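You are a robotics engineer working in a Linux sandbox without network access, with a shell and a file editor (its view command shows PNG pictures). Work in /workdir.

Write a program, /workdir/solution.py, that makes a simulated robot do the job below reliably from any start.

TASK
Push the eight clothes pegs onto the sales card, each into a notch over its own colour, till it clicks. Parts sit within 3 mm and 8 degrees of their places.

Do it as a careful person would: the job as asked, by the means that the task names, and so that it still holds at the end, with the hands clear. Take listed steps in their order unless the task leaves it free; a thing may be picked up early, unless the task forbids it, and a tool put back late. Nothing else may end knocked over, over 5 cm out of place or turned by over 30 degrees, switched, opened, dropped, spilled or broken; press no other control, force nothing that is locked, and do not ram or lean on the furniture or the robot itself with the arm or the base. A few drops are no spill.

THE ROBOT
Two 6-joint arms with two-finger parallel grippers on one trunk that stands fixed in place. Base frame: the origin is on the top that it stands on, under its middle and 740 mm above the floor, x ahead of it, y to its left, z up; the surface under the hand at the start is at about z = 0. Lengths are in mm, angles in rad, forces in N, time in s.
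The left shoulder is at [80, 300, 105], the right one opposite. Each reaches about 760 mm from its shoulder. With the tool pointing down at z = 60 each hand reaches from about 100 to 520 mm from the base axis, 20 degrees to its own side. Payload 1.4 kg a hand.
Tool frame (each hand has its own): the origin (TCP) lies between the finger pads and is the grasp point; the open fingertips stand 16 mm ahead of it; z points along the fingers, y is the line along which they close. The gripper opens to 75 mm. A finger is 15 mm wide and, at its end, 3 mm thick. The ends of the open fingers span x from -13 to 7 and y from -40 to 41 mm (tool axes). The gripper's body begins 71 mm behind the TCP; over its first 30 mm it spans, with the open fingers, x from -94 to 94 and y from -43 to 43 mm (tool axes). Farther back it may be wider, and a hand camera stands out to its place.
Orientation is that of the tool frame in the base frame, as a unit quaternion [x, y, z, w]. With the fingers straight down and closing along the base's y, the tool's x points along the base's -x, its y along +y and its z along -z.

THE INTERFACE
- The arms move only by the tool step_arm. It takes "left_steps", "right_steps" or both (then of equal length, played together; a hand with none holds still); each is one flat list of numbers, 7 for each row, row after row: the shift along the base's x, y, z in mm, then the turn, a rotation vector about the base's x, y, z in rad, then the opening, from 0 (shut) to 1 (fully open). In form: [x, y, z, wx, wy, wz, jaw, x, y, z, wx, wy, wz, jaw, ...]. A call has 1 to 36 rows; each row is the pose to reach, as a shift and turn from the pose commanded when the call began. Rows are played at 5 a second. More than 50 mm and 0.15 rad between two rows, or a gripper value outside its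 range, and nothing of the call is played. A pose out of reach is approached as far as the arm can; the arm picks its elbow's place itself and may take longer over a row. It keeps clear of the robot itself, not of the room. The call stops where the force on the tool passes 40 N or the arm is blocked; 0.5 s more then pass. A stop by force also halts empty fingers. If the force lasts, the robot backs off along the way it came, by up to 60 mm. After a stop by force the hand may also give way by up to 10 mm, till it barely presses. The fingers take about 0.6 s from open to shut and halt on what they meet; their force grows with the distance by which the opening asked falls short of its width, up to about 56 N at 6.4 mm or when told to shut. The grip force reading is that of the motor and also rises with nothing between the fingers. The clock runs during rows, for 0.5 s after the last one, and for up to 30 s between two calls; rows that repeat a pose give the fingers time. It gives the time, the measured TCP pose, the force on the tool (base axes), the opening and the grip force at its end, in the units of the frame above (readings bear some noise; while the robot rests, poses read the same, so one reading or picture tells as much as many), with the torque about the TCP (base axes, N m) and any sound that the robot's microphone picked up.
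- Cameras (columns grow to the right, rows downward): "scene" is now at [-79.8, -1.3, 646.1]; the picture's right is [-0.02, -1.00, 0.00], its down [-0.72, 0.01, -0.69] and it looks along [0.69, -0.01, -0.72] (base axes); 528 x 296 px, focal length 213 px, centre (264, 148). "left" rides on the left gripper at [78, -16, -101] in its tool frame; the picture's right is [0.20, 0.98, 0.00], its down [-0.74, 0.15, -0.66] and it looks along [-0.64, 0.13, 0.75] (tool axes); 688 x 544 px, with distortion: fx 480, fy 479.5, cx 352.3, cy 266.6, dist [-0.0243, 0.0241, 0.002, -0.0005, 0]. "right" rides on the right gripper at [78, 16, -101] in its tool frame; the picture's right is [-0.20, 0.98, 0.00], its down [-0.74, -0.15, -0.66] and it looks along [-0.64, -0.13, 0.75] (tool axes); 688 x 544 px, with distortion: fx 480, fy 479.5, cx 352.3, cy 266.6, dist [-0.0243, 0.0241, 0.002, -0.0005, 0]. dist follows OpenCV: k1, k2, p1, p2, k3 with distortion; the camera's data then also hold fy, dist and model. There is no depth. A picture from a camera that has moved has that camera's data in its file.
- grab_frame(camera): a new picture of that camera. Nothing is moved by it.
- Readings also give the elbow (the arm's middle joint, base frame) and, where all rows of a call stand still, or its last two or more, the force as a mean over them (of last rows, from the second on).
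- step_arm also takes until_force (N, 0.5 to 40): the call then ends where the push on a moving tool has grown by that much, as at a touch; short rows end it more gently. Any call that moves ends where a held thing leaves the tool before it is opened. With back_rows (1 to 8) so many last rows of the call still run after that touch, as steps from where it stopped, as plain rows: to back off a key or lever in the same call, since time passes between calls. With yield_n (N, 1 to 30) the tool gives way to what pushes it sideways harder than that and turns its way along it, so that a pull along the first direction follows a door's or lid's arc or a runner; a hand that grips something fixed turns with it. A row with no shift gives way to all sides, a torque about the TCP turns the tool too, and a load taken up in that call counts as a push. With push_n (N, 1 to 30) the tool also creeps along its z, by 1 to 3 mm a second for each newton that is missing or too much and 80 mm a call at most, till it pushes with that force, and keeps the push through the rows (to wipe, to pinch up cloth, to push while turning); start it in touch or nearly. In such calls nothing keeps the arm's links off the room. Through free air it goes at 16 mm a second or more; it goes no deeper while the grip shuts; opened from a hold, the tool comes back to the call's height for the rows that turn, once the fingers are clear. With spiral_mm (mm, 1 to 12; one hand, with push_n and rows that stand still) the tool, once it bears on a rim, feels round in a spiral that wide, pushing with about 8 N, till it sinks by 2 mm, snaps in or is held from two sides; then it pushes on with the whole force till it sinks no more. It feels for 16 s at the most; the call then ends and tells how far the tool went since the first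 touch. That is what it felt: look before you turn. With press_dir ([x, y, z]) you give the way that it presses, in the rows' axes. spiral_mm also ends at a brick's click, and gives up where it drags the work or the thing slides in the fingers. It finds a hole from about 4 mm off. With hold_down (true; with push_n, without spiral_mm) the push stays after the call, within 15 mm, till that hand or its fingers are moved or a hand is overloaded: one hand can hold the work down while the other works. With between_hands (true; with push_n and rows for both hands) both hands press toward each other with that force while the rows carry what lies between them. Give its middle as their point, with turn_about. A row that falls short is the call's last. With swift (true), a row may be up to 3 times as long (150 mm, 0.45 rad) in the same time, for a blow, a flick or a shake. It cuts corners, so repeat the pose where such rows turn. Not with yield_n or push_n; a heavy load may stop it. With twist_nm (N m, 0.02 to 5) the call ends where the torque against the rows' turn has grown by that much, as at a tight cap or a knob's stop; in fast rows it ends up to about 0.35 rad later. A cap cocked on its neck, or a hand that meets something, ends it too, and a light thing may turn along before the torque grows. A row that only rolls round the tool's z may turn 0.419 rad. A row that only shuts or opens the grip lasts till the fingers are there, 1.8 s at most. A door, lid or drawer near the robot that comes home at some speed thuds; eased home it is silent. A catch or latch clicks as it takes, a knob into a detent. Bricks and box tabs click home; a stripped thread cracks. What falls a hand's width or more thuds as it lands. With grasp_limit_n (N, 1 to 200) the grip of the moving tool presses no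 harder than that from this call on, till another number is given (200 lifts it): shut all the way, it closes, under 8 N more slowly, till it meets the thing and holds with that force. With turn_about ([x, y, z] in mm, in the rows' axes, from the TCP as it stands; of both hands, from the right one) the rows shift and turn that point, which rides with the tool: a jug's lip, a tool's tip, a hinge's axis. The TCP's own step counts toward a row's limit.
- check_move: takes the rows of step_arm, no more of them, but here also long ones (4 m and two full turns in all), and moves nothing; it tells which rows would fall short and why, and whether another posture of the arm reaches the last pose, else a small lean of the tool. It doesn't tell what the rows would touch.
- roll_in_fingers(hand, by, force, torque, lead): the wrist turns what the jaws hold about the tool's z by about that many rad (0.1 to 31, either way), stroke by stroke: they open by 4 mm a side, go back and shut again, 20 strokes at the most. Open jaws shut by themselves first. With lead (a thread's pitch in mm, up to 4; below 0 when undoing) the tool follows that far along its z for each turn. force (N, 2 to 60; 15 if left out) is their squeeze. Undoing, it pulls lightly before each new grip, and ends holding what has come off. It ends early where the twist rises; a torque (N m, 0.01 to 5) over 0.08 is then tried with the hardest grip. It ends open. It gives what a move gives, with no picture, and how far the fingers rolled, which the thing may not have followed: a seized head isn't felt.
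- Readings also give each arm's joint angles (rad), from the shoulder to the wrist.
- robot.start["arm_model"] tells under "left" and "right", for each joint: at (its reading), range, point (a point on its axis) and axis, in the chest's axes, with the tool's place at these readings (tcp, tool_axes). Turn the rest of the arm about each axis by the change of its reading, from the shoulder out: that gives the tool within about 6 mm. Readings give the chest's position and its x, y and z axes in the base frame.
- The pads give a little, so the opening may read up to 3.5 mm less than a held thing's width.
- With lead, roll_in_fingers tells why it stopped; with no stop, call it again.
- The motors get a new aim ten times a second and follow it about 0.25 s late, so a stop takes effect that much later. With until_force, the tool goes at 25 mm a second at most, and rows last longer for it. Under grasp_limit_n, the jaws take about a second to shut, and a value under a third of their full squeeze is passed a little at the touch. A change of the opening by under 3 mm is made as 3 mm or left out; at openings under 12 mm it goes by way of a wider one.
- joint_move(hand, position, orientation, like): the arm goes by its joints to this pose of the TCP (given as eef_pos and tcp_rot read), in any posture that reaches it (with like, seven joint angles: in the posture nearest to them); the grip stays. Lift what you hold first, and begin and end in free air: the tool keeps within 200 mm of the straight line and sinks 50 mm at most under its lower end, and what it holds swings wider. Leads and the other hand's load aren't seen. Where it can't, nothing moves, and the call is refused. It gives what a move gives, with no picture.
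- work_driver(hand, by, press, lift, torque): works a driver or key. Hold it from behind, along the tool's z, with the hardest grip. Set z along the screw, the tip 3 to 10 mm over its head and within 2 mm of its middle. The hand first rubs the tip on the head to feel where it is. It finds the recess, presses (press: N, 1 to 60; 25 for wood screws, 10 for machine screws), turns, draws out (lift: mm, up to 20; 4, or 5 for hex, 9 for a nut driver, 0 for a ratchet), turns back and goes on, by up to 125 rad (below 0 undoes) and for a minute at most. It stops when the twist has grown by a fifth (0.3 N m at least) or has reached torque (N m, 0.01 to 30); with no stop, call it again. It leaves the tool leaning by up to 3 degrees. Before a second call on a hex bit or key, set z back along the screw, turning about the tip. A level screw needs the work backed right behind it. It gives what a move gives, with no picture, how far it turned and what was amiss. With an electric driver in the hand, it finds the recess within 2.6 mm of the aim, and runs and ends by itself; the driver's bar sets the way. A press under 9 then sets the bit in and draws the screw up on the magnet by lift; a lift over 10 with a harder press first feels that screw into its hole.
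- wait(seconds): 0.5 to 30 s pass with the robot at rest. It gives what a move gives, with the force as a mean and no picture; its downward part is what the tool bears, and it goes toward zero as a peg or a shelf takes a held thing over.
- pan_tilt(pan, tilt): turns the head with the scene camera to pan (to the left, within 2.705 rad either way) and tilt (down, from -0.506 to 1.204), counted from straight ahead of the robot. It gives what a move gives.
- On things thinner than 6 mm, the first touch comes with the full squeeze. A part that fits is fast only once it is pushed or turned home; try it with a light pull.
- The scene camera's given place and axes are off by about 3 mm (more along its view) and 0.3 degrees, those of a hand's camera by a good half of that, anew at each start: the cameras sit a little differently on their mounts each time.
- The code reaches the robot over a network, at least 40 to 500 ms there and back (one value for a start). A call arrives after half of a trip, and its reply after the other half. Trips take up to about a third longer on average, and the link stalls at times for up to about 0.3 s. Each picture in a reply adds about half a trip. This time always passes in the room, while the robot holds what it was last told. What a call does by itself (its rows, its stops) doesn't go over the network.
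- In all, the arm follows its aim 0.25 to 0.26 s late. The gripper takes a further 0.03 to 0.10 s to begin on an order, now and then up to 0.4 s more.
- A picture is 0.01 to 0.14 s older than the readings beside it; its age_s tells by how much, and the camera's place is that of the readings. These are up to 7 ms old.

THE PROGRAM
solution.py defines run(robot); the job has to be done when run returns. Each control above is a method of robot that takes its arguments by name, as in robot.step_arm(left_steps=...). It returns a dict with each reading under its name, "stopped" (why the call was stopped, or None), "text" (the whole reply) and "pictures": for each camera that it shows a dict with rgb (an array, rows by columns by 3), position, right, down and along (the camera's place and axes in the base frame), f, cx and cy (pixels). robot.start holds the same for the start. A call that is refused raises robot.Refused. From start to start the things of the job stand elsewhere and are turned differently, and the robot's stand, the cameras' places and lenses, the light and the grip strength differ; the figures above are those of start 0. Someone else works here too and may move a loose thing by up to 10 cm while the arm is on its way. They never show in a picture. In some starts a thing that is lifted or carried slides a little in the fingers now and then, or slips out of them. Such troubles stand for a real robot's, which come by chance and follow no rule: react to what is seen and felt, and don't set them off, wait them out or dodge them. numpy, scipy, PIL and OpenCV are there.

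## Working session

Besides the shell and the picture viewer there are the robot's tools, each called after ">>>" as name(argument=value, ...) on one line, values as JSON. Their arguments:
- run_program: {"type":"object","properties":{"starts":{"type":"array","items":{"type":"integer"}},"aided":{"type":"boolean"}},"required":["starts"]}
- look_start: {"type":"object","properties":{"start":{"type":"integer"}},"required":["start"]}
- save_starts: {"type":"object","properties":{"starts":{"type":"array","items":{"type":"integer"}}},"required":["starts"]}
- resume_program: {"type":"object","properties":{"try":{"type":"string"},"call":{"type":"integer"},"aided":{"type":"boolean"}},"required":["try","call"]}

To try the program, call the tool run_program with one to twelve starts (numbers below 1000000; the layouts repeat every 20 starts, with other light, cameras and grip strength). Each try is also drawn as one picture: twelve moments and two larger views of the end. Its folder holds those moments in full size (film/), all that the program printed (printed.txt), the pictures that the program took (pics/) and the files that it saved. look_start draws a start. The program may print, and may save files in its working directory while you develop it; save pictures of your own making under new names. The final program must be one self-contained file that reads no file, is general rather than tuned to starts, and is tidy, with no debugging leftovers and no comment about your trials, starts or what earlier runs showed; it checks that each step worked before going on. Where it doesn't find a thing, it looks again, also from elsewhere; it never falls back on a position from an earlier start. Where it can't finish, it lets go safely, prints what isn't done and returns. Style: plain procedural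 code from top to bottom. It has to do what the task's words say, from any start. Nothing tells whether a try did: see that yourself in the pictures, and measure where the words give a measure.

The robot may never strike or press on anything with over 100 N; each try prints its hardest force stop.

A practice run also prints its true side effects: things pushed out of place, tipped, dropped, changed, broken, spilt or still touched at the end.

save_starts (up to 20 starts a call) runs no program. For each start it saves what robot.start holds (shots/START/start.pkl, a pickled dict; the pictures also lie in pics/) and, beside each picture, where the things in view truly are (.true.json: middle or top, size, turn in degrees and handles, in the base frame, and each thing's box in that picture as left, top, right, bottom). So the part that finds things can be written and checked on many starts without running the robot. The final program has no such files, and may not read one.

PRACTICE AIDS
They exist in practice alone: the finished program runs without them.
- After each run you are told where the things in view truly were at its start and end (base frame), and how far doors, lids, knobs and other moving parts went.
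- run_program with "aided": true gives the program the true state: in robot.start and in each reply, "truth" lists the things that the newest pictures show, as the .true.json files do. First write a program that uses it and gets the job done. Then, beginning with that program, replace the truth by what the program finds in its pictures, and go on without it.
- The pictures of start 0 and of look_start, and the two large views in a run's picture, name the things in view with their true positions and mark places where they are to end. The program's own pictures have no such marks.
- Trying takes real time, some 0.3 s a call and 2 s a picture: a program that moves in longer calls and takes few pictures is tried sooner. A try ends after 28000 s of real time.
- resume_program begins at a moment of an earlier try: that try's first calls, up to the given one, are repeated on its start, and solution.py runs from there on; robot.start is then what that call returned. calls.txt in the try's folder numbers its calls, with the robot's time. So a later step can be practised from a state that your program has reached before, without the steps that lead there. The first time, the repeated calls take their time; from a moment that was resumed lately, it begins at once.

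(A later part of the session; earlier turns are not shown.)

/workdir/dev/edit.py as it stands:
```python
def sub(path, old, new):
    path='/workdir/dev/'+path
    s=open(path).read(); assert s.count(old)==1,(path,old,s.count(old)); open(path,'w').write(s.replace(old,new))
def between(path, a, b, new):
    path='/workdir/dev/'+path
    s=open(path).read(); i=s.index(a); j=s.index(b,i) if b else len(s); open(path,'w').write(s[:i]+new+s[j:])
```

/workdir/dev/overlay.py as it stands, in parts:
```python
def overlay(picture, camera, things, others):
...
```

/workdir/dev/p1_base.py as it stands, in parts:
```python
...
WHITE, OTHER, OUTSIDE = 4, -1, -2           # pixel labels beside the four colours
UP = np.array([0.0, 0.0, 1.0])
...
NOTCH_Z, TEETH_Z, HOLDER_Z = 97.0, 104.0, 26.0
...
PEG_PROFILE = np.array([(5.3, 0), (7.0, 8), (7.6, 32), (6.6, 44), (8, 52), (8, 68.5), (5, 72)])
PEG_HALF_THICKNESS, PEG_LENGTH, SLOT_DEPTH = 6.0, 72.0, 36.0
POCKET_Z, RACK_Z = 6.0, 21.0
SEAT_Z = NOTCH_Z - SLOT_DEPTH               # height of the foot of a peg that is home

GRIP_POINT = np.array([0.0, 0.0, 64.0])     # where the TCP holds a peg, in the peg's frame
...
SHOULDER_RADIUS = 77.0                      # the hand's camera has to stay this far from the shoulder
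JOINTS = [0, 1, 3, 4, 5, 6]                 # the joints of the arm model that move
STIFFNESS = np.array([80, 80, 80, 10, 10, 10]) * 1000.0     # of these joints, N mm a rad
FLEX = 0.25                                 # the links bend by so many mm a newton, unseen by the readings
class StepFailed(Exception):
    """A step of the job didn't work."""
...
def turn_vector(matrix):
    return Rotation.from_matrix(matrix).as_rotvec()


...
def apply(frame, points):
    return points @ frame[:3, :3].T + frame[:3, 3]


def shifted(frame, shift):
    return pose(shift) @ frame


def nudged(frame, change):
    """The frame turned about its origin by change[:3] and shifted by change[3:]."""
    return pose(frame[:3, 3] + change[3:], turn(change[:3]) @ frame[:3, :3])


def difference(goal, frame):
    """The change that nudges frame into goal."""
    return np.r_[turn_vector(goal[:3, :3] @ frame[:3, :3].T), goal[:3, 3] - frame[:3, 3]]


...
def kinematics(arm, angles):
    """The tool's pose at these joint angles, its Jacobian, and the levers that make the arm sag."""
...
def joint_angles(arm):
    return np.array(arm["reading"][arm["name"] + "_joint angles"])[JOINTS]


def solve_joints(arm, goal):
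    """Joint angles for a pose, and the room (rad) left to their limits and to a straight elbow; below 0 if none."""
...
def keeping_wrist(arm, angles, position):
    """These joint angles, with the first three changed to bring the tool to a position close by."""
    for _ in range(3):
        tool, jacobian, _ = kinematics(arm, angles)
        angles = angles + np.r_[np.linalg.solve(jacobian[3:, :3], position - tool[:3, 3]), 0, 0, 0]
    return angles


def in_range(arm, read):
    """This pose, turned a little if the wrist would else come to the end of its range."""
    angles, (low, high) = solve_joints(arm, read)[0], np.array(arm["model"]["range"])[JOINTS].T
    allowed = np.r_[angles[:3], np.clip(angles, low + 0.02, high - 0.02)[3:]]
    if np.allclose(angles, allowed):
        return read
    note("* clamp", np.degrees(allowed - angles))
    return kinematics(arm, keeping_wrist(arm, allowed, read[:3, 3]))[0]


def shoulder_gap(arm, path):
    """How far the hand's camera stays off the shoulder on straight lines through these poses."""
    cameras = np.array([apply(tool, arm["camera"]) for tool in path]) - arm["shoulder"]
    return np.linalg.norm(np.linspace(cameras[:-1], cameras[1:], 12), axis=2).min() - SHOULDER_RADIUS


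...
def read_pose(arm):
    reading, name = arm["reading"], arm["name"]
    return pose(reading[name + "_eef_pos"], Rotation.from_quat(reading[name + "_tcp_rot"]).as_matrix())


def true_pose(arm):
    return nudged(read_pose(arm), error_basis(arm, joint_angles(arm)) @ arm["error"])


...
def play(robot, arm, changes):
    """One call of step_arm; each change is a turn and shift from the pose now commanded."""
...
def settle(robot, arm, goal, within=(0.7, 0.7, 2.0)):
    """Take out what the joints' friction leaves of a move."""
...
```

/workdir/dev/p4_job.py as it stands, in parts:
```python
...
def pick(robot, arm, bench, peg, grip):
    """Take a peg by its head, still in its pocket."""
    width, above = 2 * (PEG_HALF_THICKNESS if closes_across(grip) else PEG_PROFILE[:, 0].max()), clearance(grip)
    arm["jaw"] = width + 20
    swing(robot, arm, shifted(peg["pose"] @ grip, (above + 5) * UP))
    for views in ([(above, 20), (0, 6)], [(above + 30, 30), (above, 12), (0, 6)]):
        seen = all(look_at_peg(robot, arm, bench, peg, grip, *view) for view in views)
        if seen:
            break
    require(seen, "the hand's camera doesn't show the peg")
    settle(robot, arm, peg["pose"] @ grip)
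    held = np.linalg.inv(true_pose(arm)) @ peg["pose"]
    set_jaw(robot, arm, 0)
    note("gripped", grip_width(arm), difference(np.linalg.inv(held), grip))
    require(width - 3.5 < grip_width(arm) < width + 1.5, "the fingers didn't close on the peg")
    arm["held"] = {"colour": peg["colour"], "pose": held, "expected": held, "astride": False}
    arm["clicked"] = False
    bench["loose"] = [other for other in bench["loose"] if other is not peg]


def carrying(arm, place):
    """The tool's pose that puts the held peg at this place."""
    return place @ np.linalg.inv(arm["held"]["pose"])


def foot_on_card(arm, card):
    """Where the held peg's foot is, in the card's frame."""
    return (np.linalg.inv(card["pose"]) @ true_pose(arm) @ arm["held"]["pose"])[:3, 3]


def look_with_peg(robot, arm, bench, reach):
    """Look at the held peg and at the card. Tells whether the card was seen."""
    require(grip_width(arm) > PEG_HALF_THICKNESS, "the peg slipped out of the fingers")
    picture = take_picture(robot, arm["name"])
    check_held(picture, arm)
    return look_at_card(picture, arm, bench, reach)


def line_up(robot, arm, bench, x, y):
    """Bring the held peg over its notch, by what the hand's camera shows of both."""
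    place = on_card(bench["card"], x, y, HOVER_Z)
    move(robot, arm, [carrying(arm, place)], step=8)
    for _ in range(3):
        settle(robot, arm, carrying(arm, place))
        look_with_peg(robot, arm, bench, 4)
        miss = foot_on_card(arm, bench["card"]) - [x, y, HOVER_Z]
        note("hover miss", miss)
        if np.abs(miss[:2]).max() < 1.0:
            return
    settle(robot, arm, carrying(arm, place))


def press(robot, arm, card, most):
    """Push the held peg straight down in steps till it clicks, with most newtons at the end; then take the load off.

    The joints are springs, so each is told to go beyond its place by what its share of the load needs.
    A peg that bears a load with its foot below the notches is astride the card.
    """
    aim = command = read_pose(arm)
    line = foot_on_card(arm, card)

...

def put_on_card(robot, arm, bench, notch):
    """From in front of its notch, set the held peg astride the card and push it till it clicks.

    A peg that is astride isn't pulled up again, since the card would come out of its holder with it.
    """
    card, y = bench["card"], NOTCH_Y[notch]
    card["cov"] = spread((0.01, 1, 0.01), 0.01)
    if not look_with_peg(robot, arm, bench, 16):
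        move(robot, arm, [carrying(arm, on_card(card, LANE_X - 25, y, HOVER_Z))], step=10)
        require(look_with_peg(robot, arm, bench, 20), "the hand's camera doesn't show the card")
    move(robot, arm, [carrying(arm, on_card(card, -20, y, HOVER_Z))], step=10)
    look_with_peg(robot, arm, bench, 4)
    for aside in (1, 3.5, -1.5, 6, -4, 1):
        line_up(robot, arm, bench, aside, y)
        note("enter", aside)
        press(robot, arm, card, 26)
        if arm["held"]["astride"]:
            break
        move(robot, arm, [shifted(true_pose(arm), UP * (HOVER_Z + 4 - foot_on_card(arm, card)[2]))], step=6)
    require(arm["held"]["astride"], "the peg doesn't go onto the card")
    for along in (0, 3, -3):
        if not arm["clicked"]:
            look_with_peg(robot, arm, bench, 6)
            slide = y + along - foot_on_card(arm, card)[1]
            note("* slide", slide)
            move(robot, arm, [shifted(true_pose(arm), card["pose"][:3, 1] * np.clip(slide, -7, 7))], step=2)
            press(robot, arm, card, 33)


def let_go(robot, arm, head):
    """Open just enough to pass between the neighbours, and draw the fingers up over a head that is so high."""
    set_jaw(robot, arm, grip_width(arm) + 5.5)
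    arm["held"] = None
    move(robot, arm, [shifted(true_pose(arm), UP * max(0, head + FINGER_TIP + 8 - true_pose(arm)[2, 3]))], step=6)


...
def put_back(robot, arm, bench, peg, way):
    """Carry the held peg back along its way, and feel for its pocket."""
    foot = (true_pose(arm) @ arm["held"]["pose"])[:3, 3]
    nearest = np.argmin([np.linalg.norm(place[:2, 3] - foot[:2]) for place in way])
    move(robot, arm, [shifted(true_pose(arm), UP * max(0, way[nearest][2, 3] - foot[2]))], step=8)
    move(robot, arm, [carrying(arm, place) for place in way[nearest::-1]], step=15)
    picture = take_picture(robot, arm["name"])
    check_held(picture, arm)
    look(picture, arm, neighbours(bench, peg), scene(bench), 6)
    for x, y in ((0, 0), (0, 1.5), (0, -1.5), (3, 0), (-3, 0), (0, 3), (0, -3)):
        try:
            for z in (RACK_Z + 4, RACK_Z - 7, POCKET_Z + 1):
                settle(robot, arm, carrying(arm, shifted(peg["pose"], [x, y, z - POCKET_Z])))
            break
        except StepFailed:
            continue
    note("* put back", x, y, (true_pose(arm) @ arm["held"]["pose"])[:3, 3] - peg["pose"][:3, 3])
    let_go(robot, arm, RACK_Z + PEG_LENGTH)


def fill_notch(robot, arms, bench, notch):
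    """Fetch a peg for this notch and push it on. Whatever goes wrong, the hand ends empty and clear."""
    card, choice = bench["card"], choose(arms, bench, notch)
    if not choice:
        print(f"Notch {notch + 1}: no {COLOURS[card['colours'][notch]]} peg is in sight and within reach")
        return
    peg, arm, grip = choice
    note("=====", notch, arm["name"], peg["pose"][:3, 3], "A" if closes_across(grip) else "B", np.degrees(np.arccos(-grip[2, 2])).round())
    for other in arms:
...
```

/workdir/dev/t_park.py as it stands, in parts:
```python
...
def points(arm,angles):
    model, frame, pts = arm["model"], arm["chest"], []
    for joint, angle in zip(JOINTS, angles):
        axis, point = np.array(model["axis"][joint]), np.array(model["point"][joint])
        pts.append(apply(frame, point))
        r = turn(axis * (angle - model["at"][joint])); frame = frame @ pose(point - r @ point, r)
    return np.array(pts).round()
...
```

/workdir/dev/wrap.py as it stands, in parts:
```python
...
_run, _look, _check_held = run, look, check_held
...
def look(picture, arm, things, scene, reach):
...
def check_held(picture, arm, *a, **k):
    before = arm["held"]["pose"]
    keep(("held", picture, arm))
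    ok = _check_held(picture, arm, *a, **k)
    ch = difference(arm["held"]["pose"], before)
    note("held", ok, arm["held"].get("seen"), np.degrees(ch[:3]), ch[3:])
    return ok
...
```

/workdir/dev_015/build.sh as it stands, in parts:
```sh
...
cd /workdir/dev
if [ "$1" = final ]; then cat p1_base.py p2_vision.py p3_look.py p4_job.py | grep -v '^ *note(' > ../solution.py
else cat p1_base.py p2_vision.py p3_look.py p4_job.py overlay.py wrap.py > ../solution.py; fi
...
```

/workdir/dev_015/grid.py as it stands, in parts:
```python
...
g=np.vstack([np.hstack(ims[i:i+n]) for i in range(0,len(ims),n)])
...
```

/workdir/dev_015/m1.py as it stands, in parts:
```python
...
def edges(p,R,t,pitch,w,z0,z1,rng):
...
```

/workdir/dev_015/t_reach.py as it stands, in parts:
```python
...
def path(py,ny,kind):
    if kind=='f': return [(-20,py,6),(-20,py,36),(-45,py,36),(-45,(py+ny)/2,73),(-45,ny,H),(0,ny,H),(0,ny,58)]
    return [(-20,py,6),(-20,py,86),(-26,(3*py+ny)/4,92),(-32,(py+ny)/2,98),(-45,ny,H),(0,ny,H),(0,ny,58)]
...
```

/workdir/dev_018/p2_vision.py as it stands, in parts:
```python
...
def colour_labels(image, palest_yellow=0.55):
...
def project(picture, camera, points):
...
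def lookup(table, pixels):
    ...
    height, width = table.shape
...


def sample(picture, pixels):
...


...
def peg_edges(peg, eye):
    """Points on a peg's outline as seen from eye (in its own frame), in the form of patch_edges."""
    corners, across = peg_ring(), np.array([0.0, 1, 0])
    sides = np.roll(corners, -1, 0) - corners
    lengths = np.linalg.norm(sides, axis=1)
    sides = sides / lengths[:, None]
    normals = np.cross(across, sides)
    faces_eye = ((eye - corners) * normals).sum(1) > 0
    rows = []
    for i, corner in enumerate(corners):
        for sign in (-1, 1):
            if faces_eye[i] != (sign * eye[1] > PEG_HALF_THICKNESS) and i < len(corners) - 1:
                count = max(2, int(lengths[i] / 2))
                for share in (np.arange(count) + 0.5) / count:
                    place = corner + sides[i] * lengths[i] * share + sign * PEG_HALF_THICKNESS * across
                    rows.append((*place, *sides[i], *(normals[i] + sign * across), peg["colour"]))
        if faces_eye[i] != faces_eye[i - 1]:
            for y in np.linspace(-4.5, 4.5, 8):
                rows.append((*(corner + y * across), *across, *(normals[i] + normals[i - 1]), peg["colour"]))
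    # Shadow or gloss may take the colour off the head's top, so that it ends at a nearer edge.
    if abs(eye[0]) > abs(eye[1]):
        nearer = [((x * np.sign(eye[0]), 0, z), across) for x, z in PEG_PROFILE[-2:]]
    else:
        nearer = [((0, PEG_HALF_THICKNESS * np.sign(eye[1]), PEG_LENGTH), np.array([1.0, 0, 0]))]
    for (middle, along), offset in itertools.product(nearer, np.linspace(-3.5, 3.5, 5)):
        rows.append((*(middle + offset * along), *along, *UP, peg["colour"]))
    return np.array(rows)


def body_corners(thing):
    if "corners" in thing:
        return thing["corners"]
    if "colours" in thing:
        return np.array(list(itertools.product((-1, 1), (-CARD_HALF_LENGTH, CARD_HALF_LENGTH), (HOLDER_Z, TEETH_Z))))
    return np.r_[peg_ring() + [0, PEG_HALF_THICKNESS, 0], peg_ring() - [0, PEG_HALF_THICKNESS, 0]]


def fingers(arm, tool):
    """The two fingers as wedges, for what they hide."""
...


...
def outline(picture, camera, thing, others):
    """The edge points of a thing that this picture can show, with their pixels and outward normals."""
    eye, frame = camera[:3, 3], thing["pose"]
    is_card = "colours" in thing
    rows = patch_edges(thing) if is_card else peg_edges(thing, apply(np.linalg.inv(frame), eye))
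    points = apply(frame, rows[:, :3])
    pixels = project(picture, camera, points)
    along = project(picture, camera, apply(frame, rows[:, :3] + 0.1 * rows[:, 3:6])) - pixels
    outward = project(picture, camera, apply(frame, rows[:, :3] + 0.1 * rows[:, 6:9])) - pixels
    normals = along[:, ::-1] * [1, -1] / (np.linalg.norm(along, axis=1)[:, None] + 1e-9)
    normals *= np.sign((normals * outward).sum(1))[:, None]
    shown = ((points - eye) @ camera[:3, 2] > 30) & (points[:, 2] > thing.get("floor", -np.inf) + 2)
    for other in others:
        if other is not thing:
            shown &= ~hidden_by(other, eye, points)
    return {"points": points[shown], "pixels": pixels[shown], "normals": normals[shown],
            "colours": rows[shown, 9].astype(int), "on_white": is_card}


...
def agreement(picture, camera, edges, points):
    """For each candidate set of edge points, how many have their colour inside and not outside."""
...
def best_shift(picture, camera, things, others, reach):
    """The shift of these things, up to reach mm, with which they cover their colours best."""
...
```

```bash
cd /workdir; cat dev/grid.py; cat > dev/t_held.py <<'EOF'
import pickle,sys
def note(*a):pass
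exec(''.join(open(f'/workdir/dev/{n}.py').read() for n in ('p1_base','p2_vision','p3_look','p4_job','overlay')))
np.set_printoptions(precision=1,suppress=True,linewidth=200)
def load(path):
    small,arm,*rest=pickle.load(open(path,'rb'))
    p=dict(small); p['rgb']=cv2.imdecode(small['jpg'],1); p['image']=p['rgb'].astype(np.float32); p['labels']=colour_labels(cv2.GaussianBlur(p['image'],(0,0),0.7))
    return p,arm,rest
if __name__=='__main__':
  for n in sys.argv[2:]:
    p,arm,rest=load(f'{sys.argv[1]}/in_{int(n):03d}_held.pkl')
    mount=np.linalg.inv(read_pose(arm))@p['pose']
    a=overlay(p,mount,[arm['held']],fingers(arm,np.eye(4))); old=arm['held']['pose']
    print(check_held(p,arm),arm['held']['seen'],difference(arm['held']['pose'],old)*np.r_[[57.3]*3,1,1,1])
    w=true_pose(arm)@arm['held']['pose']; c=apply(w,np.array([0,0,36.]))
    print('est centre',c,'axis',np.degrees(w[:3,2][:2]))
    if rest[-1]: print(min(((np.linalg.norm(np.array(t['centre'])-c),t['centre'],t['tilt']) for t in rest[-1] if t['name']=='clothes peg')))
    b=overlay(p,mount,[arm['held']],fingers(arm,np.eye(4)))
    cv2.imwrite(f'{sys.argv[1]}/ov_{int(n):03d}.jpg',np.hstack([a[:,170:514],b[:,170:514]])[...,::-1])
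EOF
python3 dev/t_held.py runs/020_start22 426; python3 dev/grid.py runs/020_start22 111 113 123 419 421 426
```

```text
import sys,cv2,numpy as np,glob
d=sys.argv[1]; ids=sys.argv[2:]
fs=[f'{d}/ov_{int(i):03d}.jpg' for i in ids] if ids else sorted(glob.glob(d+'/ov_*.jpg'))
ims=[cv2.imread(f) for f in fs]
n=2 if len(ims)<=4 else 3 if len(ims)<=9 else 4
while len(ims)%n: ims.append(ims[0]*0)
g=np.vstack([np.hstack(ims[i:i+n]) for i in range(0,len(ims),n)])
if g.shape[1]>1500: g=cv2.resize(g,None,fx=1500/g.shape[1],fy=1500/g.shape[1],interpolation=cv2.INTER_AREA)
cv2.imwrite('/tmp/g.png',g)
True (52, 69) [-2.1  9.3 -0.1 10.8  0.3 -3.2]
est centre [ 193.  -423.1   82.1] axis [ 9.3 -2.4]
(np.float64(2.442236740427368), [191.0, -422.0, 83.0], 1)
```

View /tmp/g.png

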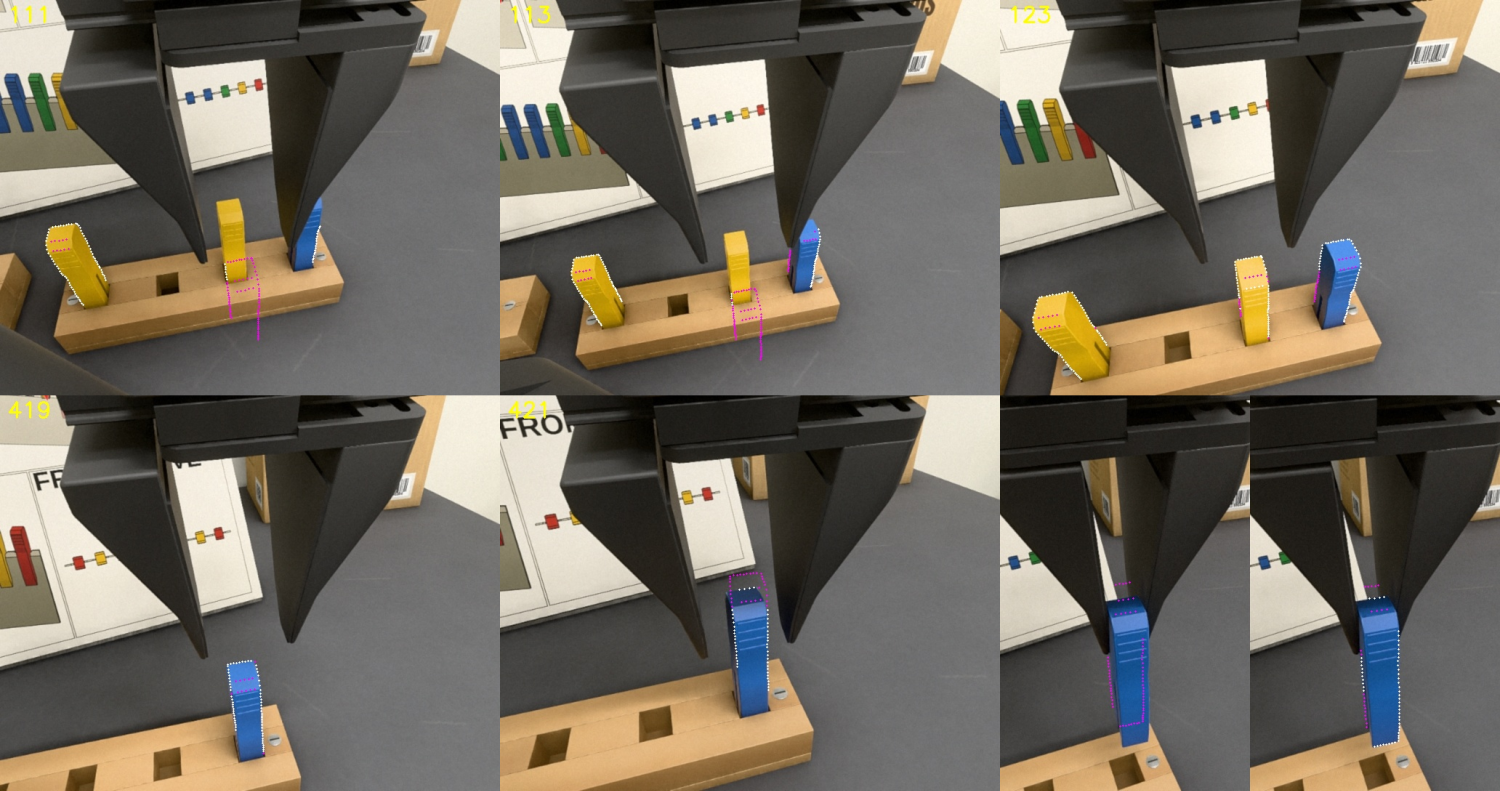

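```bash
cd /workdir; cat > dev/t_l2.py <<'EOF'
import sys; sys.path.insert(0,'/workdir/dev')
from t_held import *
p,arm,(things,sc,reach,T)=load('runs/020_start22/in_111_look.pkl')
for t in things: print(t['colour'],t['pose'][:3,3],np.degrees(turn_vector(t['pose'][:3,:3])),np.sqrt(np.diag(t['cov'])),t.keys())
tool=true_pose(arm); mount=np.linalg.inv(read_pose(arm))@p['pose']
print(best_shift(p,tool@mount,things,sc,reach),reach)
look(p,arm,things,sc,reach)
for t in things: print(t['colour'],t['pose'][:3,3],np.degrees(turn_vector(t['pose'][:3,:3])),t['seen'])
# pocket size
p,arm,(things,sc,reach,T)=load('runs/020_start22/in_419_look.pkl')
look(p,arm,things,sc,reach); cam=true_pose(arm)@np.linalg.inv(read_pose(arm))@p['pose']
c=things[0]['pose'][:3,3]; print(c)
x,y=np.meshgrid(np.arange(30,-30,-.1),np.arange(100,-20,-.1),indexing='ij')
im=sample(p,project(p,cam,np.stack([x+c[0],y+c[1],np.full(x.shape,RACK_Z)],-1))).astype(np.uint8)
for v in range(0,600,50): im[v,::4]=255
for v in range(0,1200,50): im[::4,v]=255
cv2.imwrite('/tmp/g.png',im[...,::-1])
EOF
python3 dev/t_l2.py
```

```text
1 [ 151.7 -376.5    6. ] [-0.3  0.2  0.8] [0.  0.  0.  1.5 1.5 0.3] dict_keys(['colour', 'pose', 'cov', 'floor', 'seen'])
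1 [ 191.7 -294.1    6. ] [ 0.3 -0.2  0.6] [0.  0.  0.  1.5 1.5 0.3] dict_keys(['colour', 'pose', 'cov', 'floor', 'seen'])
3 [ 194.2 -423.5    6. ] [-0.  -0.   0.1] [0.  0.  0.  4.  3.  0.3] dict_keys(['colour', 'pose', 'cov', 'floor', 'seen'])
[0.7 3.9 0.1] 20
1 [ 151.7 -376.1    6. ] [-0.4  0.2  0.9] (7, 71)
1 [ 191.3 -293.2    6. ] [ 0.1 -0.3  1.3] (67, 67)
3 [ 195. -421.    6.] [-0.3  0.1 -0. ] (13, 17)
[ 193.7 -420.     5.9]
```

View /tmp/g.png

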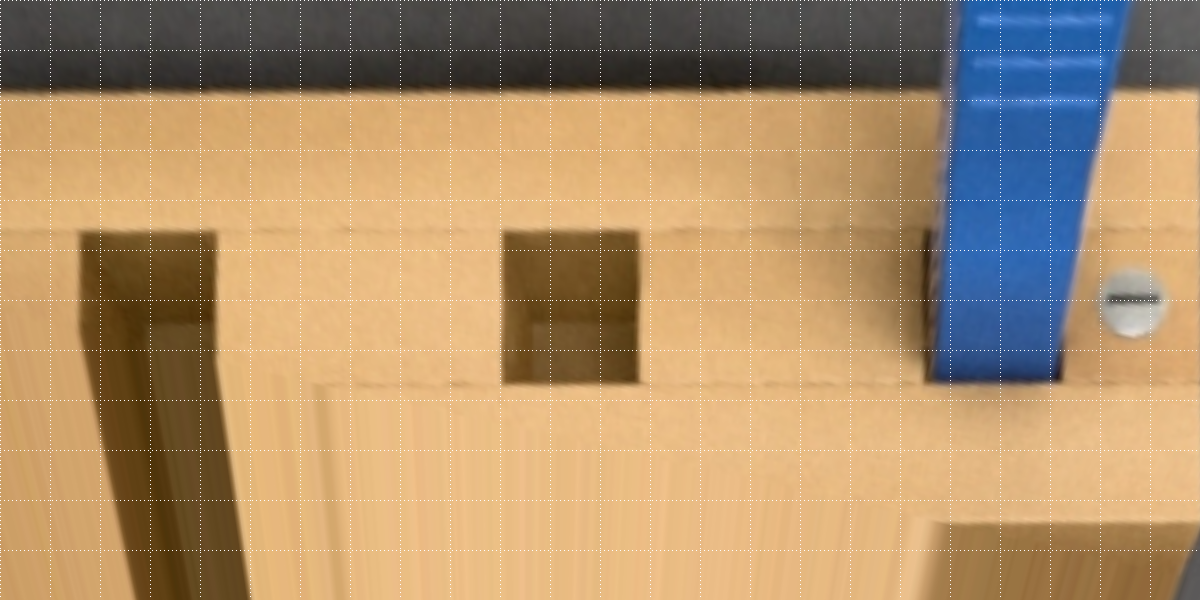

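```bash
cd /workdir/dev; cat > t_pick.py <<'EOF'
import sys,glob,copy; sys.path.insert(0,'/workdir/dev')
from t_held import *
from multiprocessing import Pool
REACH=int(sys.argv[1])
def one(f):
    p,arm,(things,sc,reach,T)=load(f)
    if reach!=6 or 'colours' in things[0] or arm['held']: return None
    i=int(np.argmin([np.linalg.norm(t['pose'][:2,3]-true_pose(arm)[:2,3]) for t in things]))
    out=[]
    for d in ((0,0,0),(2,0,0),(-2,0,0),(0,2,0),(0,-2,0)):
        a,th,s=copy.deepcopy((arm,things,sc))
        for t in th: t['pose']=shifted(t['pose'],np.array(d,float))
        ok=look(p,a,th,s,REACH)
        out.append(np.r_[apply(th[i]['pose'],GRIP_POINT)-true_pose(a)[:3,3],th[i]['seen']])
    base=apply(things[i]['pose'],GRIP_POINT)-true_pose(arm)[:3,3]
    out=np.array(out); return f,len(things),things[i]['colour'],np.ptp(out[:,:3],axis=0),out[0,:3]-base,out[0,3:]
fs=sorted(glob.glob('/workdir/runs/01[789]*/in_*_look.pkl')+glob.glob('/workdir/runs/02*/in_*_look.pkl'))
with Pool(4) as P: R=[r for r in P.map(one,fs) if r]
S=np.array([r[3] for r in R]); C=np.array([r[4] for r in R]); F=np.array([r[5] for r in R])
print(len(R),'scatter median',np.median(S,0),'p90',np.percentile(S,90,axis=0),'max',S.max(0),'change rms',np.sqrt((C**2).mean(0)),'mean',C.mean(0),'fit',np.median(F[:,0]/F[:,1])*100,(F[:,0]/F[:,1]).min()*100)
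for r in R:
    if r[3].max()>3 or np.abs(r[4]).max()>3: print(r[0][14:],*r[1:])
EOF
nproc; time python3 t_pick.py 6; python3 t_pick.py 2
```

```text
2
41 scatter median [0.1 0.4 0.3] p90 [0.5 0.9 0.6] max [6.3 1.7 2.9] change rms [1.8 1.1 1.2] mean [-0.1 -0.1 -0.4] fit 77.64705882352942 56.71641791044776
020_start22/in_344_look.pkl 2 2 [0.5 0.1 0.3] [-2.8  0.1 -5.5] [52. 77.]
020_start22/in_421_look.pkl 1 3 [6.3 1.7 2.9] [ 8.5 -3.2  0.9] [46. 73.]
020_start34/in_152_look.pkl 3 1 [0.2 1.1 0.6] [ 3.4  0.5 -0.9] [63. 78.]
41 scatter median [0.1 0.4 0.3] p90 [0.6 0.8 0.6] max [1.3 1.1 0.6] change rms [1.2 1.  0.9] mean [-0.1 -0.  -0.4] fit 77.64705882352942 55.12820512820513
020_start34/in_152_look.pkl 3 1 [0.2 1.1 0.6] [ 3.4  0.5 -0.8] [63. 78.]
real	0m14.178s
user	0m25.264s
sys	0m2.406s
```

```bash
cd /workdir/dev; sed -e 's/if reach!=6 or/if reach!=20 or/; s/((0,0,0),(2,0,0),(-2,0,0),(0,2,0),(0,-2,0))/((0,0,0),(5,0,0),(-5,0,0),(3,4,0),(-3,-4,0))/; s/ or np.abs(r\[4\]).max()>3//' t_pick.py > t_pick1.py; python3 t_pick1.py 20
cat > e1.py <<'EOF'
from edit import *
between('p2_vision.py','''    # Shadow or gloss''','def body_corners','''    rows = [row for row in rows if peg["pose"][2, 3] + row[2] > peg.get("floor", -np.inf) + 2]
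    # Shadow or gloss may take the colour off the head's top, so that it ends at a nearer edge.
    if abs(eye[0]) > abs(eye[1]):
        front, along, tops = np.array([np.sign(eye[0]), 0, 0]), across, PEG_PROFILE[-2:]
    else:
        front, along, tops = np.sign(eye[1]) * across, np.array([1.0, 0, 0]), [(PEG_HALF_THICKNESS, PEG_LENGTH)]
    for (out, z), offset in itertools.product(tops, np.linspace(-3.5, 3.5, 5)):
        rows.append((*(out * front + z * UP + offset * along), *along, *UP, peg["colour"]))
    if peg.get("floor") == RACK_Z:
        rim = front * POCKET_HALF_SIZE + (RACK_Z - POCKET_Z) * UP
        rows += [(*(rim + offset * along), *along, *-UP, peg["colour"]) for offset in np.linspace(-4, 4, 10)]
    return np.array(rows)


''')
sub('p2_vision.py','''    shown = ((points - eye) @ camera[:3, 2] > 30) & (points[:, 2] > thing.get("floor", -np.inf) + 2)
''','''    shown = (points - eye) @ camera[:3, 2] > 30
''')
sub('p1_base.py','''POCKET_Z, RACK_Z = 6.0, 21.0
''','''POCKET_Z, RACK_Z, POCKET_HALF_SIZE = 6.0, 21.0, np.array([7.6, 6.85, 0])
''')
EOF
python3 e1.py; rm e1.py;  python3 t_pick1.py 20; python3 t_pick.py 6; python3 t_pick.py 2
```

```text
47 scatter median [0.3 1.1 0.7] p90 [4.9 3.9 1.3] max [10.   8.   7.6] change rms [3.7 5.4 2.8] mean [-2.1  0.1 -0.1] fit 80.0 0.0
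019_start22/in_047_look.pkl 4 0 [0.7 3.4 1.5] [-9.5 -6.4  2.8] [ 36. 104.]
019_start34/in_090_look.pkl 4 0 [10.   0.3  0.7] [-7.   4.1 -0.8] [ 8. 49.]
019_start34/in_106_look.pkl 3 0 [9.7 7.  3.3] [2.1 2.7 5.2] [ 6. 52.]
020_start22/in_111_look.pkl 3 1 [5.2 3.7 0.9] [-0.3  2.  -0.3] [ 7. 71.]
020_start22/in_341_look.pkl 2 2 [1.1 0.4 7.6] [-1.9 -0.9  8.6] [46. 73.]
020_start34/in_146_look.pkl 3 1 [10.  8.  0.] [0. 0. 0.] [ 0. 90.]
020_start34/in_218_look.pkl 3 1 [1.2 4.1 3.2] [-7.  17.4 11.2] [54. 74.]
020_start34/in_382_look.pkl 2 2 [4.9 4.7 0.4] [-4.4 -3.8 -3.1] [ 0. 89.]
020_start34/in_394_look.pkl 2 2 [4.9 4.6 0.3] [-4.5 -4.4 -2.9] [ 0. 89.]
47 scatter median [0.3 1.1 0.6] p90 [4.1 4.2 1.1] max [10.   8.   7.6] change rms [3.8 5.4 2.9] mean [-2.1  0.2 -0.1] fit 78.48101265822784 0.0
019_start22/in_047_look.pkl 4 0 [0.7 3.3 1.3] [-9.5 -6.4  2.8] [ 36. 115.]
019_start34/in_090_look.pkl 4 0 [9.4 0.4 0.4] [-7.5  4.  -0.4] [ 8. 49.]
019_start34/in_106_look.pkl 3 0 [3.6 6.8 0.7] [3.4 2.7 4.5] [ 8. 52.]
020_start22/in_111_look.pkl 3 1 [5.5 3.9 0.7] [-1.   5.3 -0.2] [ 2. 83.]
020_start22/in_341_look.pkl 2 2 [1.1 0.4 7.6] [-1.9 -0.9  8.6] [46. 74.]
020_start34/in_146_look.pkl 3 1 [10.  8.  0.] [0. 0. 0.] [  0. 100.]
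020_start34/in_218_look.pkl 3 1 [1.5 4.9 7.1] [-7.2 16.6 11.6] [51. 76.]
020_start34/in_382_look.pkl 2 2 [4.9 4.7 0.4] [-4.4 -3.8 -3.1] [ 0. 98.]
020_start34/in_394_look.pkl 2 2 [4.9 4.6 0.4] [-4.5 -4.4 -2.9] [ 0. 88.]
41 scatter median [0.1 0.3 0.2] p90 [0.3 0.7 0.4] max [1.4 4.3 3.7] change rms [1.2 1.1 1.4] mean [-0.4  0.  -0.4] fit 76.34408602150538 56.71641791044776
020_start22/in_344_look.pkl 2 2 [0.1 0.  0.1] [-2.   0.  -5.8] [61. 87.]
020_start34/in_152_look.pkl 3 1 [0.2 0.7 0.5] [ 3.8  2.1 -1.7] [68. 90.]
020_start34/in_221_look.pkl 3 1 [0.1 4.3 3.7] [-0.4  1.   2.5] [64. 85.]
020_start34/in_255_look.pkl 2 1 [0.1 0.  0.1] [ 3.5  0.  -4.3] [60. 77.]
41 scatter median [0.1 0.3 0.2] p90 [0.3 0.7 0.4] max [2.8 1.  5.2] change rms [1.2 1.1 1.4] mean [-0.4  0.  -0.5] fit 76.34408602150538 56.71641791044776
020_start22/in_344_look.pkl 2 2 [2.8 0.3 5.2] [-2.   0.  -5.8] [61. 87.]
020_start34/in_152_look.pkl 3 1 [0.2 0.8 0.5] [ 3.8  2.1 -1.7] [68. 90.]
020_start34/in_255_look.pkl 2 1 [0.1 0.  0.1] [ 3.4  0.1 -4.2] [60. 77.]
```

```bash
cd /workdir; python3 dev/grid.py runs/020_start34 146 148 150 152; cp /tmp/g.png /tmp/g1.png; python3 dev/grid.py runs/020_start22 341 344; awk '/^\[(14[3-9]|15[0-9])\]/' runs/020_start34/notes.txt | grep -v "clamp\|settle" | cut -c1-170;  awk '/^\[(33[6-9]|34[0-9])\]/' runs/020_start22/notes.txt | grep -v "clamp\|settle" | cut -c1-170; python3 -c "
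import cv2,numpy as np
a=cv2.imread('/tmp/g1.png');b=cv2.imread('/tmp/g.png');cv2.imwrite('/tmp/g.png',cv2.resize(np.vstack([a[:544],b]),None,fx=.8,fy=.8,interpolation=cv2.INTER_AREA))"
```

```text
[143] look right True [(177, 258)] [ 0.2 -0.  -0.2] [ 0.3 -0.5 -0.4] 
[143] seated (40, 41) [-0.5 -0.3 -0.1] [-0.1  0.5  0.4]
[143] ===== 1 right [ 245.  -294.8    6. ] B 18.0
[146] look right False [(0, 90), (0, 0), (0, 0)] [0. 0. 0.] [0. 0. 0.] 
[148] look right True [(40, 68), (0, 0), (0, 0)] [-0.4  1.8  0.2] [-14.    2.3  -4.3] 
[150] look right True [(72, 81), (0, 0), (0, 0)] [-0.1  0.4  0. ] [-1.6 -0.8  0.9] 
[152] look right True [(64, 78), (0, 5), (0, 0)] [ 0.   0.1 -0. ] [-1.5 -0.3  0.8] 
[154] gripped 15.1 [-0.  -0.  -0.  -0.4 -0.5  0.4]
[156] held True (60, 72) [ 0.5 -1.8 -0. ] [-2.7 -0.6  0.1]
[158] held True (63, 71) [-0.3  0.3  0. ] [0.4 0.4 0. ]
[158] look right True [(68, 76)] [-1.4 -1.4  0.1] [ 7.9 -0.6 -2.2] held centre [-34.7  65.2 146.4] true [-34.  68. 143.] tilt 3 yaw -90.0
[336] ===== 5 right [194.2  95.2   6. ] A 26.0
[338] look right True [(258, 259)] [-1.   1.5  0.3] [ 5.1 -1.3 -2.6] 
[341] look right True [(45, 73), (29, 57)] [-0.6 -0.  -0. ] [ 1.3 -0.4 -8.6] 
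[344] look right True [(54, 77), (47, 44)] [0.3 0.1 0. ] [0.9 0.4 5.4] 
[347] gripped 11.3 [ 0.   0.   0.   0.5 -0.4  0.7]
[349] held True (65, 74) [-0.3  0.3  0.2] [0.4 0.1 0. ]
```

```bash
cd /workdir; python3 dev/grid.py runs/020_start34 146 148; cp /tmp/g.png /tmp/g1.png; python3 dev/grid.py runs/020_start22 341 344; python3 -c "
import cv2,numpy as np
a=cv2.imread('/tmp/g1.png');b=cv2.imread('/tmp/g.png');cv2.imwrite('/tmp/g.png',cv2.resize(np.vstack([a,b]),None,fx=.8,fy=.8,interpolation=cv2.INTER_AREA))"
```

```text
(no output)
```

View /tmp/g.png

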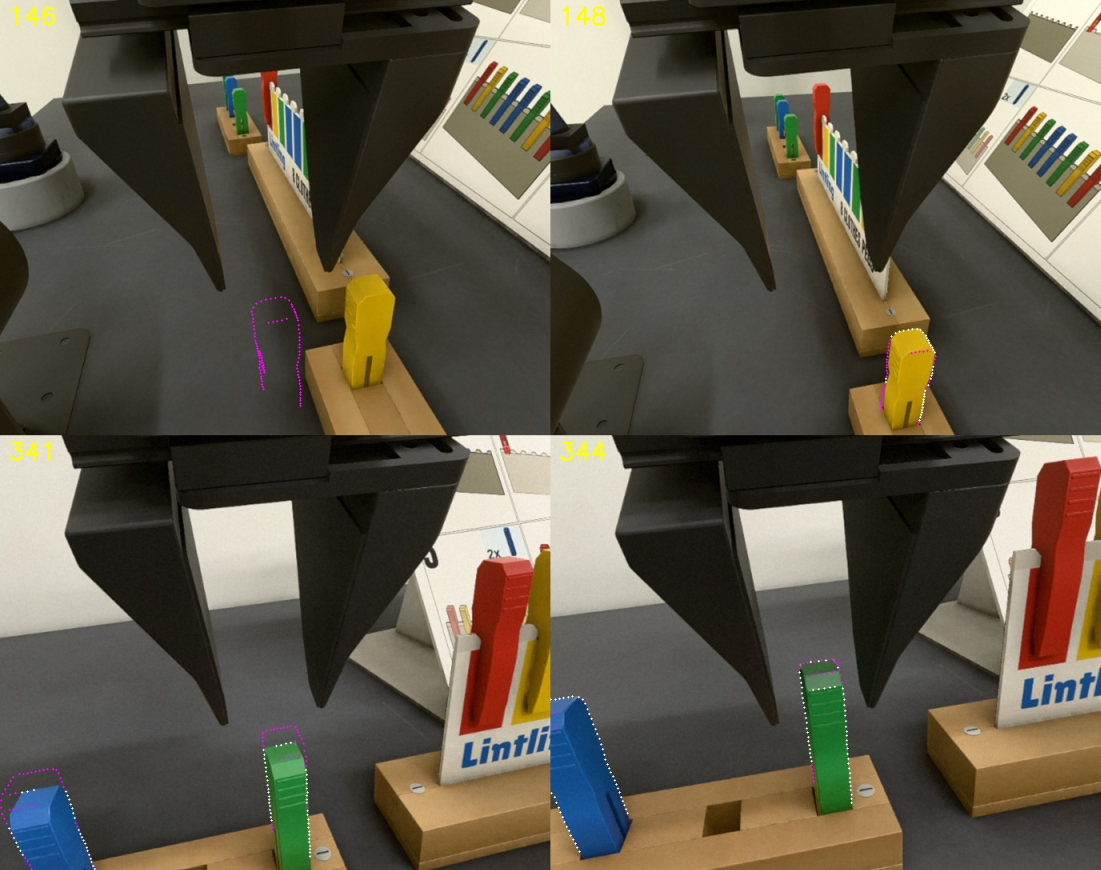

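```bash
cd /workdir/dev; cat > t_cardlooks.py <<'EOF'
import sys,glob,copy; sys.path.insert(0,'/workdir/dev')
from t_held import *
from multiprocessing import Pool
def one(f):
    p,arm,(things,sc,reach,T)=load(f)
    if 'colours' not in things[0]: return None
    ok=look(p,arm,things,sc,reach)
    return f,ok,true_pose(arm)[:3,3],things[0]['seen']
fs=sorted(glob.glob('/workdir/runs/01[789]*/in_*_look.pkl')+glob.glob('/workdir/runs/020*/in_*_look.pkl'))
with Pool(2) as P: R=[r for r in P.map(one,fs) if r]
if sys.argv[1]=='save': pickle.dump(R,open('/tmp/cl.pkl','wb'))
else:
    O=pickle.load(open('/tmp/cl.pkl','rb'))
    print(len(R),sum(r[1] for r in R),sum(r[1] for r in O))
    for a,b in zip(O,R):
        if a[1]!=b[1] or np.abs(a[2]-b[2]).max()>1: print(a[0][14:],a[1],b[1],b[2]-a[2],a[3],b[3])
EOF
python3 t_cardlooks.py save
cat > e1.py <<'EOF'
from edit import *
between('p2_vision.py','def agreement(','def best_shift','''def agreement(picture, camera, edges, points):
    """For each candidate set of edge points, how many have their colour inside and not outside.

    Points off the picture count half, so that a candidate gains nothing by coming into view.
    """
    pixels = project(picture, camera, points)
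    inner = lookup(picture["labels"], pixels - 5 * edges["normals"])
    outer = lookup(picture["labels"], pixels + 5 * edges["normals"])
    beyond = outer == WHITE if edges["on_white"] else outer != edges["colours"]
    return np.where((inner == OUTSIDE) | (outer == OUTSIDE), 0.5, (inner == edges["colours"]) & beyond).sum(-1)


''')
EOF
python3 e1.py; rm e1.py; python3 t_cardlooks.py cmp; python3 t_pick1.py 20; python3 t_pick.py 4
```

```text
199 170 170
47 scatter median [0.3 1.1 0.7] p90 [4.1 4.2 1. ] max [11.8  8.   5.7] change rms [3.8 5.3 2. ] mean [-2.1  0.2 -0.5] fit 78.57142857142857 0.0
019_start22/in_047_look.pkl 4 0 [2.9 4.8 1.1] [-9.5 -6.4  2.8] [ 36. 115.]
019_start34/in_090_look.pkl 4 0 [9.4 0.4 0.4] [-7.5  4.  -0.4] [ 8. 49.]
019_start34/in_106_look.pkl 3 0 [3.6 6.8 0.7] [3.4 2.7 4.5] [ 8. 52.]
020_start22/in_111_look.pkl 3 1 [5.5 3.9 0.7] [-1.   5.3 -0.2] [ 2. 83.]
020_start34/in_146_look.pkl 3 1 [10.  8.  0.] [0. 0. 0.] [  0. 100.]
020_start34/in_218_look.pkl 3 1 [1.4 3.6 5.7] [-7.6 15.9  1.8] [49. 92.]
020_start34/in_382_look.pkl 2 2 [11.8  6.2  3.3] [-4.4 -3.8 -3.1] [ 0. 98.]
020_start34/in_394_look.pkl 2 2 [4.9 4.6 0.3] [-4.5 -4.4 -2.9] [ 0. 88.]
41 scatter median [0.1 0.3 0.2] p90 [0.3 0.8 0.4] max [1.4 4.4 3.7] change rms [1.2 1.1 1.3] mean [-0.4 -0.  -0.5] fit 76.34408602150538 49.36708860759494
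020_start22/in_344_look.pkl 2 2 [0.1 0.  0.1] [-2.   0.  -5.8] [61. 87.]
020_start34/in_152_look.pkl 3 1 [0.2 0.7 0.5] [ 3.8  2.1 -1.7] [67. 90.]
020_start34/in_221_look.pkl 3 1 [0.2 4.4 3.7] [-0.6 -1.4 -0.3] [39. 79.]
020_start34/in_255_look.pkl 2 1 [0.2 0.  0.2] [ 3.5  0.  -4.3] [60. 77.]
```

```bash
cd /workdir/dev; cat > e1.py <<'EOF'
from edit import *
between('p1_base.py','def in_range(','def shoulder_gap','''def in_range(arm, read):
    """This pose, shifted and turned a little if the camera would meet the shoulder or the wrist its limits."""
    away = apply(read, arm["camera"]) - arm["shoulder"]
    read = shifted(read, away * max(0, (SHOULDER_RADIUS + 6) / np.linalg.norm(away) - 1))
    note("* shoulder", np.linalg.norm(away).round()) if np.linalg.norm(away) < SHOULDER_RADIUS + 6 else 0
    angles, (low, high) = solve_joints(arm, read)[0], np.array(arm["model"]["range"])[JOINTS].T
    allowed = np.r_[angles[:3], np.clip(angles, low + 0.02, high - 0.02)[3:]]
    if np.allclose(angles, allowed):
        return read
    note("* clamp", np.degrees(allowed - angles).round(1)[3:])
    return kinematics(arm, keeping_wrist(arm, allowed, read[:3, 3]))[0]


''')
sub('p4_job.py','for views in ([(above, 20), (0, 6)], [(above + 30, 30), (above, 12), (0, 6)]):','for views in ([(above, 20), (0, 4)], [(above + 30, 30), (above, 12), (0, 4)]):')
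between('p4_job.py','def foot_on_card(','def look_with_peg','''def foot_in(arm, frame):
    """Where the held peg's foot is in this frame."""
    return (np.linalg.inv(frame) @ true_pose(arm) @ arm["held"]["pose"])[:3, 3]


''')
between('p4_job.py','def press(robot','def put_on_card(','''def press(robot, arm, frame, rim, seat, most):
    """Push the held peg straight down in steps, till it clicks or bears most newtons; then take the load off.

    The joints are springs, so each is told to go beyond its place by what its share of the load needs.
    Tells whether the peg has entered, that is, was stopped between the heights rim and seat of the frame.
    """
    aim = command = read_pose(arm)
    line = foot_in(arm, frame)

    def push(height, load):
        nonlocal command
        angles = solve_joints(arm, shifted(aim, UP * (height - aim[2, 3])))[0]
        levers = kinematics(arm, angles)[1][5]
        change = difference(kinematics(arm, angles - load * levers / STIFFNESS)[0], command)
        command = nudged(command, change)
        count = int(max(np.linalg.norm(change[3:]) / 15, np.linalg.norm(change[:3]) / 0.05)) + 2
        play(robot, arm, [change * min(1, (i + 1) / count) for i in range(count + 2)])
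        return load + (read_pose(arm)[2, 3] - height) / (levers ** 2 / STIFFNESS).sum()

    give = (kinematics(arm, joint_angles(arm))[1][5] ** 2 / STIFFNESS).sum()      # mm a newton
    load, entered = 0.0, False
    for _ in range(40):
        load = max(0.0, push(read_pose(arm)[2, 3] - np.clip(3 * give, 5, 8), load))
        reading, foot = arm["reading"], foot_in(arm, frame) + load * FLEX * UP
        felt = reading.get(arm["name"] + "_mean force", reading[arm["name"] + "_force"])[2]
        note("push", foot_in(arm, frame), round(load, 1), reading.get(arm["name"] + "_mean force"))
        entered |= arm["clicked"] or (load > 6 and seat - 4 < foot[2] < rim - 7)
        missed = (load > 5 and foot[2] > rim - 5) or foot[2] < seat - 8
        if arm["clicked"] or reading["stopped"] or missed or max(load, felt - 3) > most:
            break
        if load < 8:
            aim = shifted(aim, frame[:3, :3] @ ((line - foot) * [0.6 * (foot[2] > rim), 0.6, 0]))
    if not reading["stopped"]:
        push(read_pose(arm)[2, 3] + load * FLEX, 0)
    note("unload", "clicked" if arm["clicked"] else "stuck" if entered else "missed", foot_in(arm, frame), arm["reading"][arm["name"] + "_force"])
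    return entered


''')
sub('p4_job.py','''        press(robot, arm, card, 26)
''','''        arm["held"]["astride"] = press(robot, arm, card["pose"], NOTCH_Z, SEAT_Z, 26)
''')
sub('p4_job.py','press(robot, arm, card, 33)','press(robot, arm, card["pose"], NOTCH_Z, SEAT_Z, 33)')
between('p4_job.py','    for x, y in ((0, 0), (0, 1.5)','def fill_notch','''    for y in (0, 1.3, -1.3, 2.6, -2.6, 3.9, -3.9):
        settle(robot, arm, carrying(arm, shifted(peg["pose"], [0, y, RACK_Z - POCKET_Z + 6])))
        note("enter", y)
        if press(robot, arm, peg["pose"], RACK_Z - POCKET_Z, 0, 8):
            break
    note("* put back", y, foot_in(arm, peg["pose"]))
    let_go(robot, arm, RACK_Z + PEG_LENGTH)


''')
s=open('p4_job.py').read()
s=s.replace('foot_on_card(arm, card)','foot_in(arm, card["pose"])').replace('foot_on_card(arm, bench["card"])','foot_in(arm, bench["card"]["pose"])')
s=s.replace('foot = (true_pose(arm) @ arm["held"]["pose"])[:3, 3]\n    nearest','foot = foot_in(arm, np.eye(4))\n    nearest')
open('p4_job.py','w').write(s)
EOF
python3 e1.py; rm e1.py; grep -n foot_on_card *.py | head; cat > inject.py <<'EOF'
_line_up = line_up
INJ = {"seen": set()}
def line_up(robot, arm, bench, x, y):
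    _line_up(robot, arm, bench, x, y)
    if y not in INJ["seen"] and len(INJ["seen"]) < 5:
        INJ["seen"].add(y)
        raise StepFailed("injected at hover")
EOF
./build.sh; cat inject.py >> ../solution.py
cat > s.sh <<'EOF'
#!/bin/bash
cd /workdir; python3 dev/summ.py "$@" | sed -E 's/CLICKED/C/g; s/ nolook[0-9/]*/ -/g; s/!step_arm STOPPED: //g; s/the commanded pose is now the measured one//g; s/\(the readings are from after the stop\)//g; s/stopped in row [0-9]+ \([a-z]+ hand\): the force on the tool passed its limit at ([0-9]+) N[^[]*\[[^!]{0,130}( C n| STUCK| MISSED)/F\1\2/g; s/( \* clamp \[[^]]*\])+/ clamp/g; s/( \* shoulder [0-9.]+)+/ shoulder/g; s/ seat([0-9/]+)\([^)]*\)/ s\1/g' | cut -c1-${W:-420}
EOF
chmod +x s.sh
```

```text
(no output)
```

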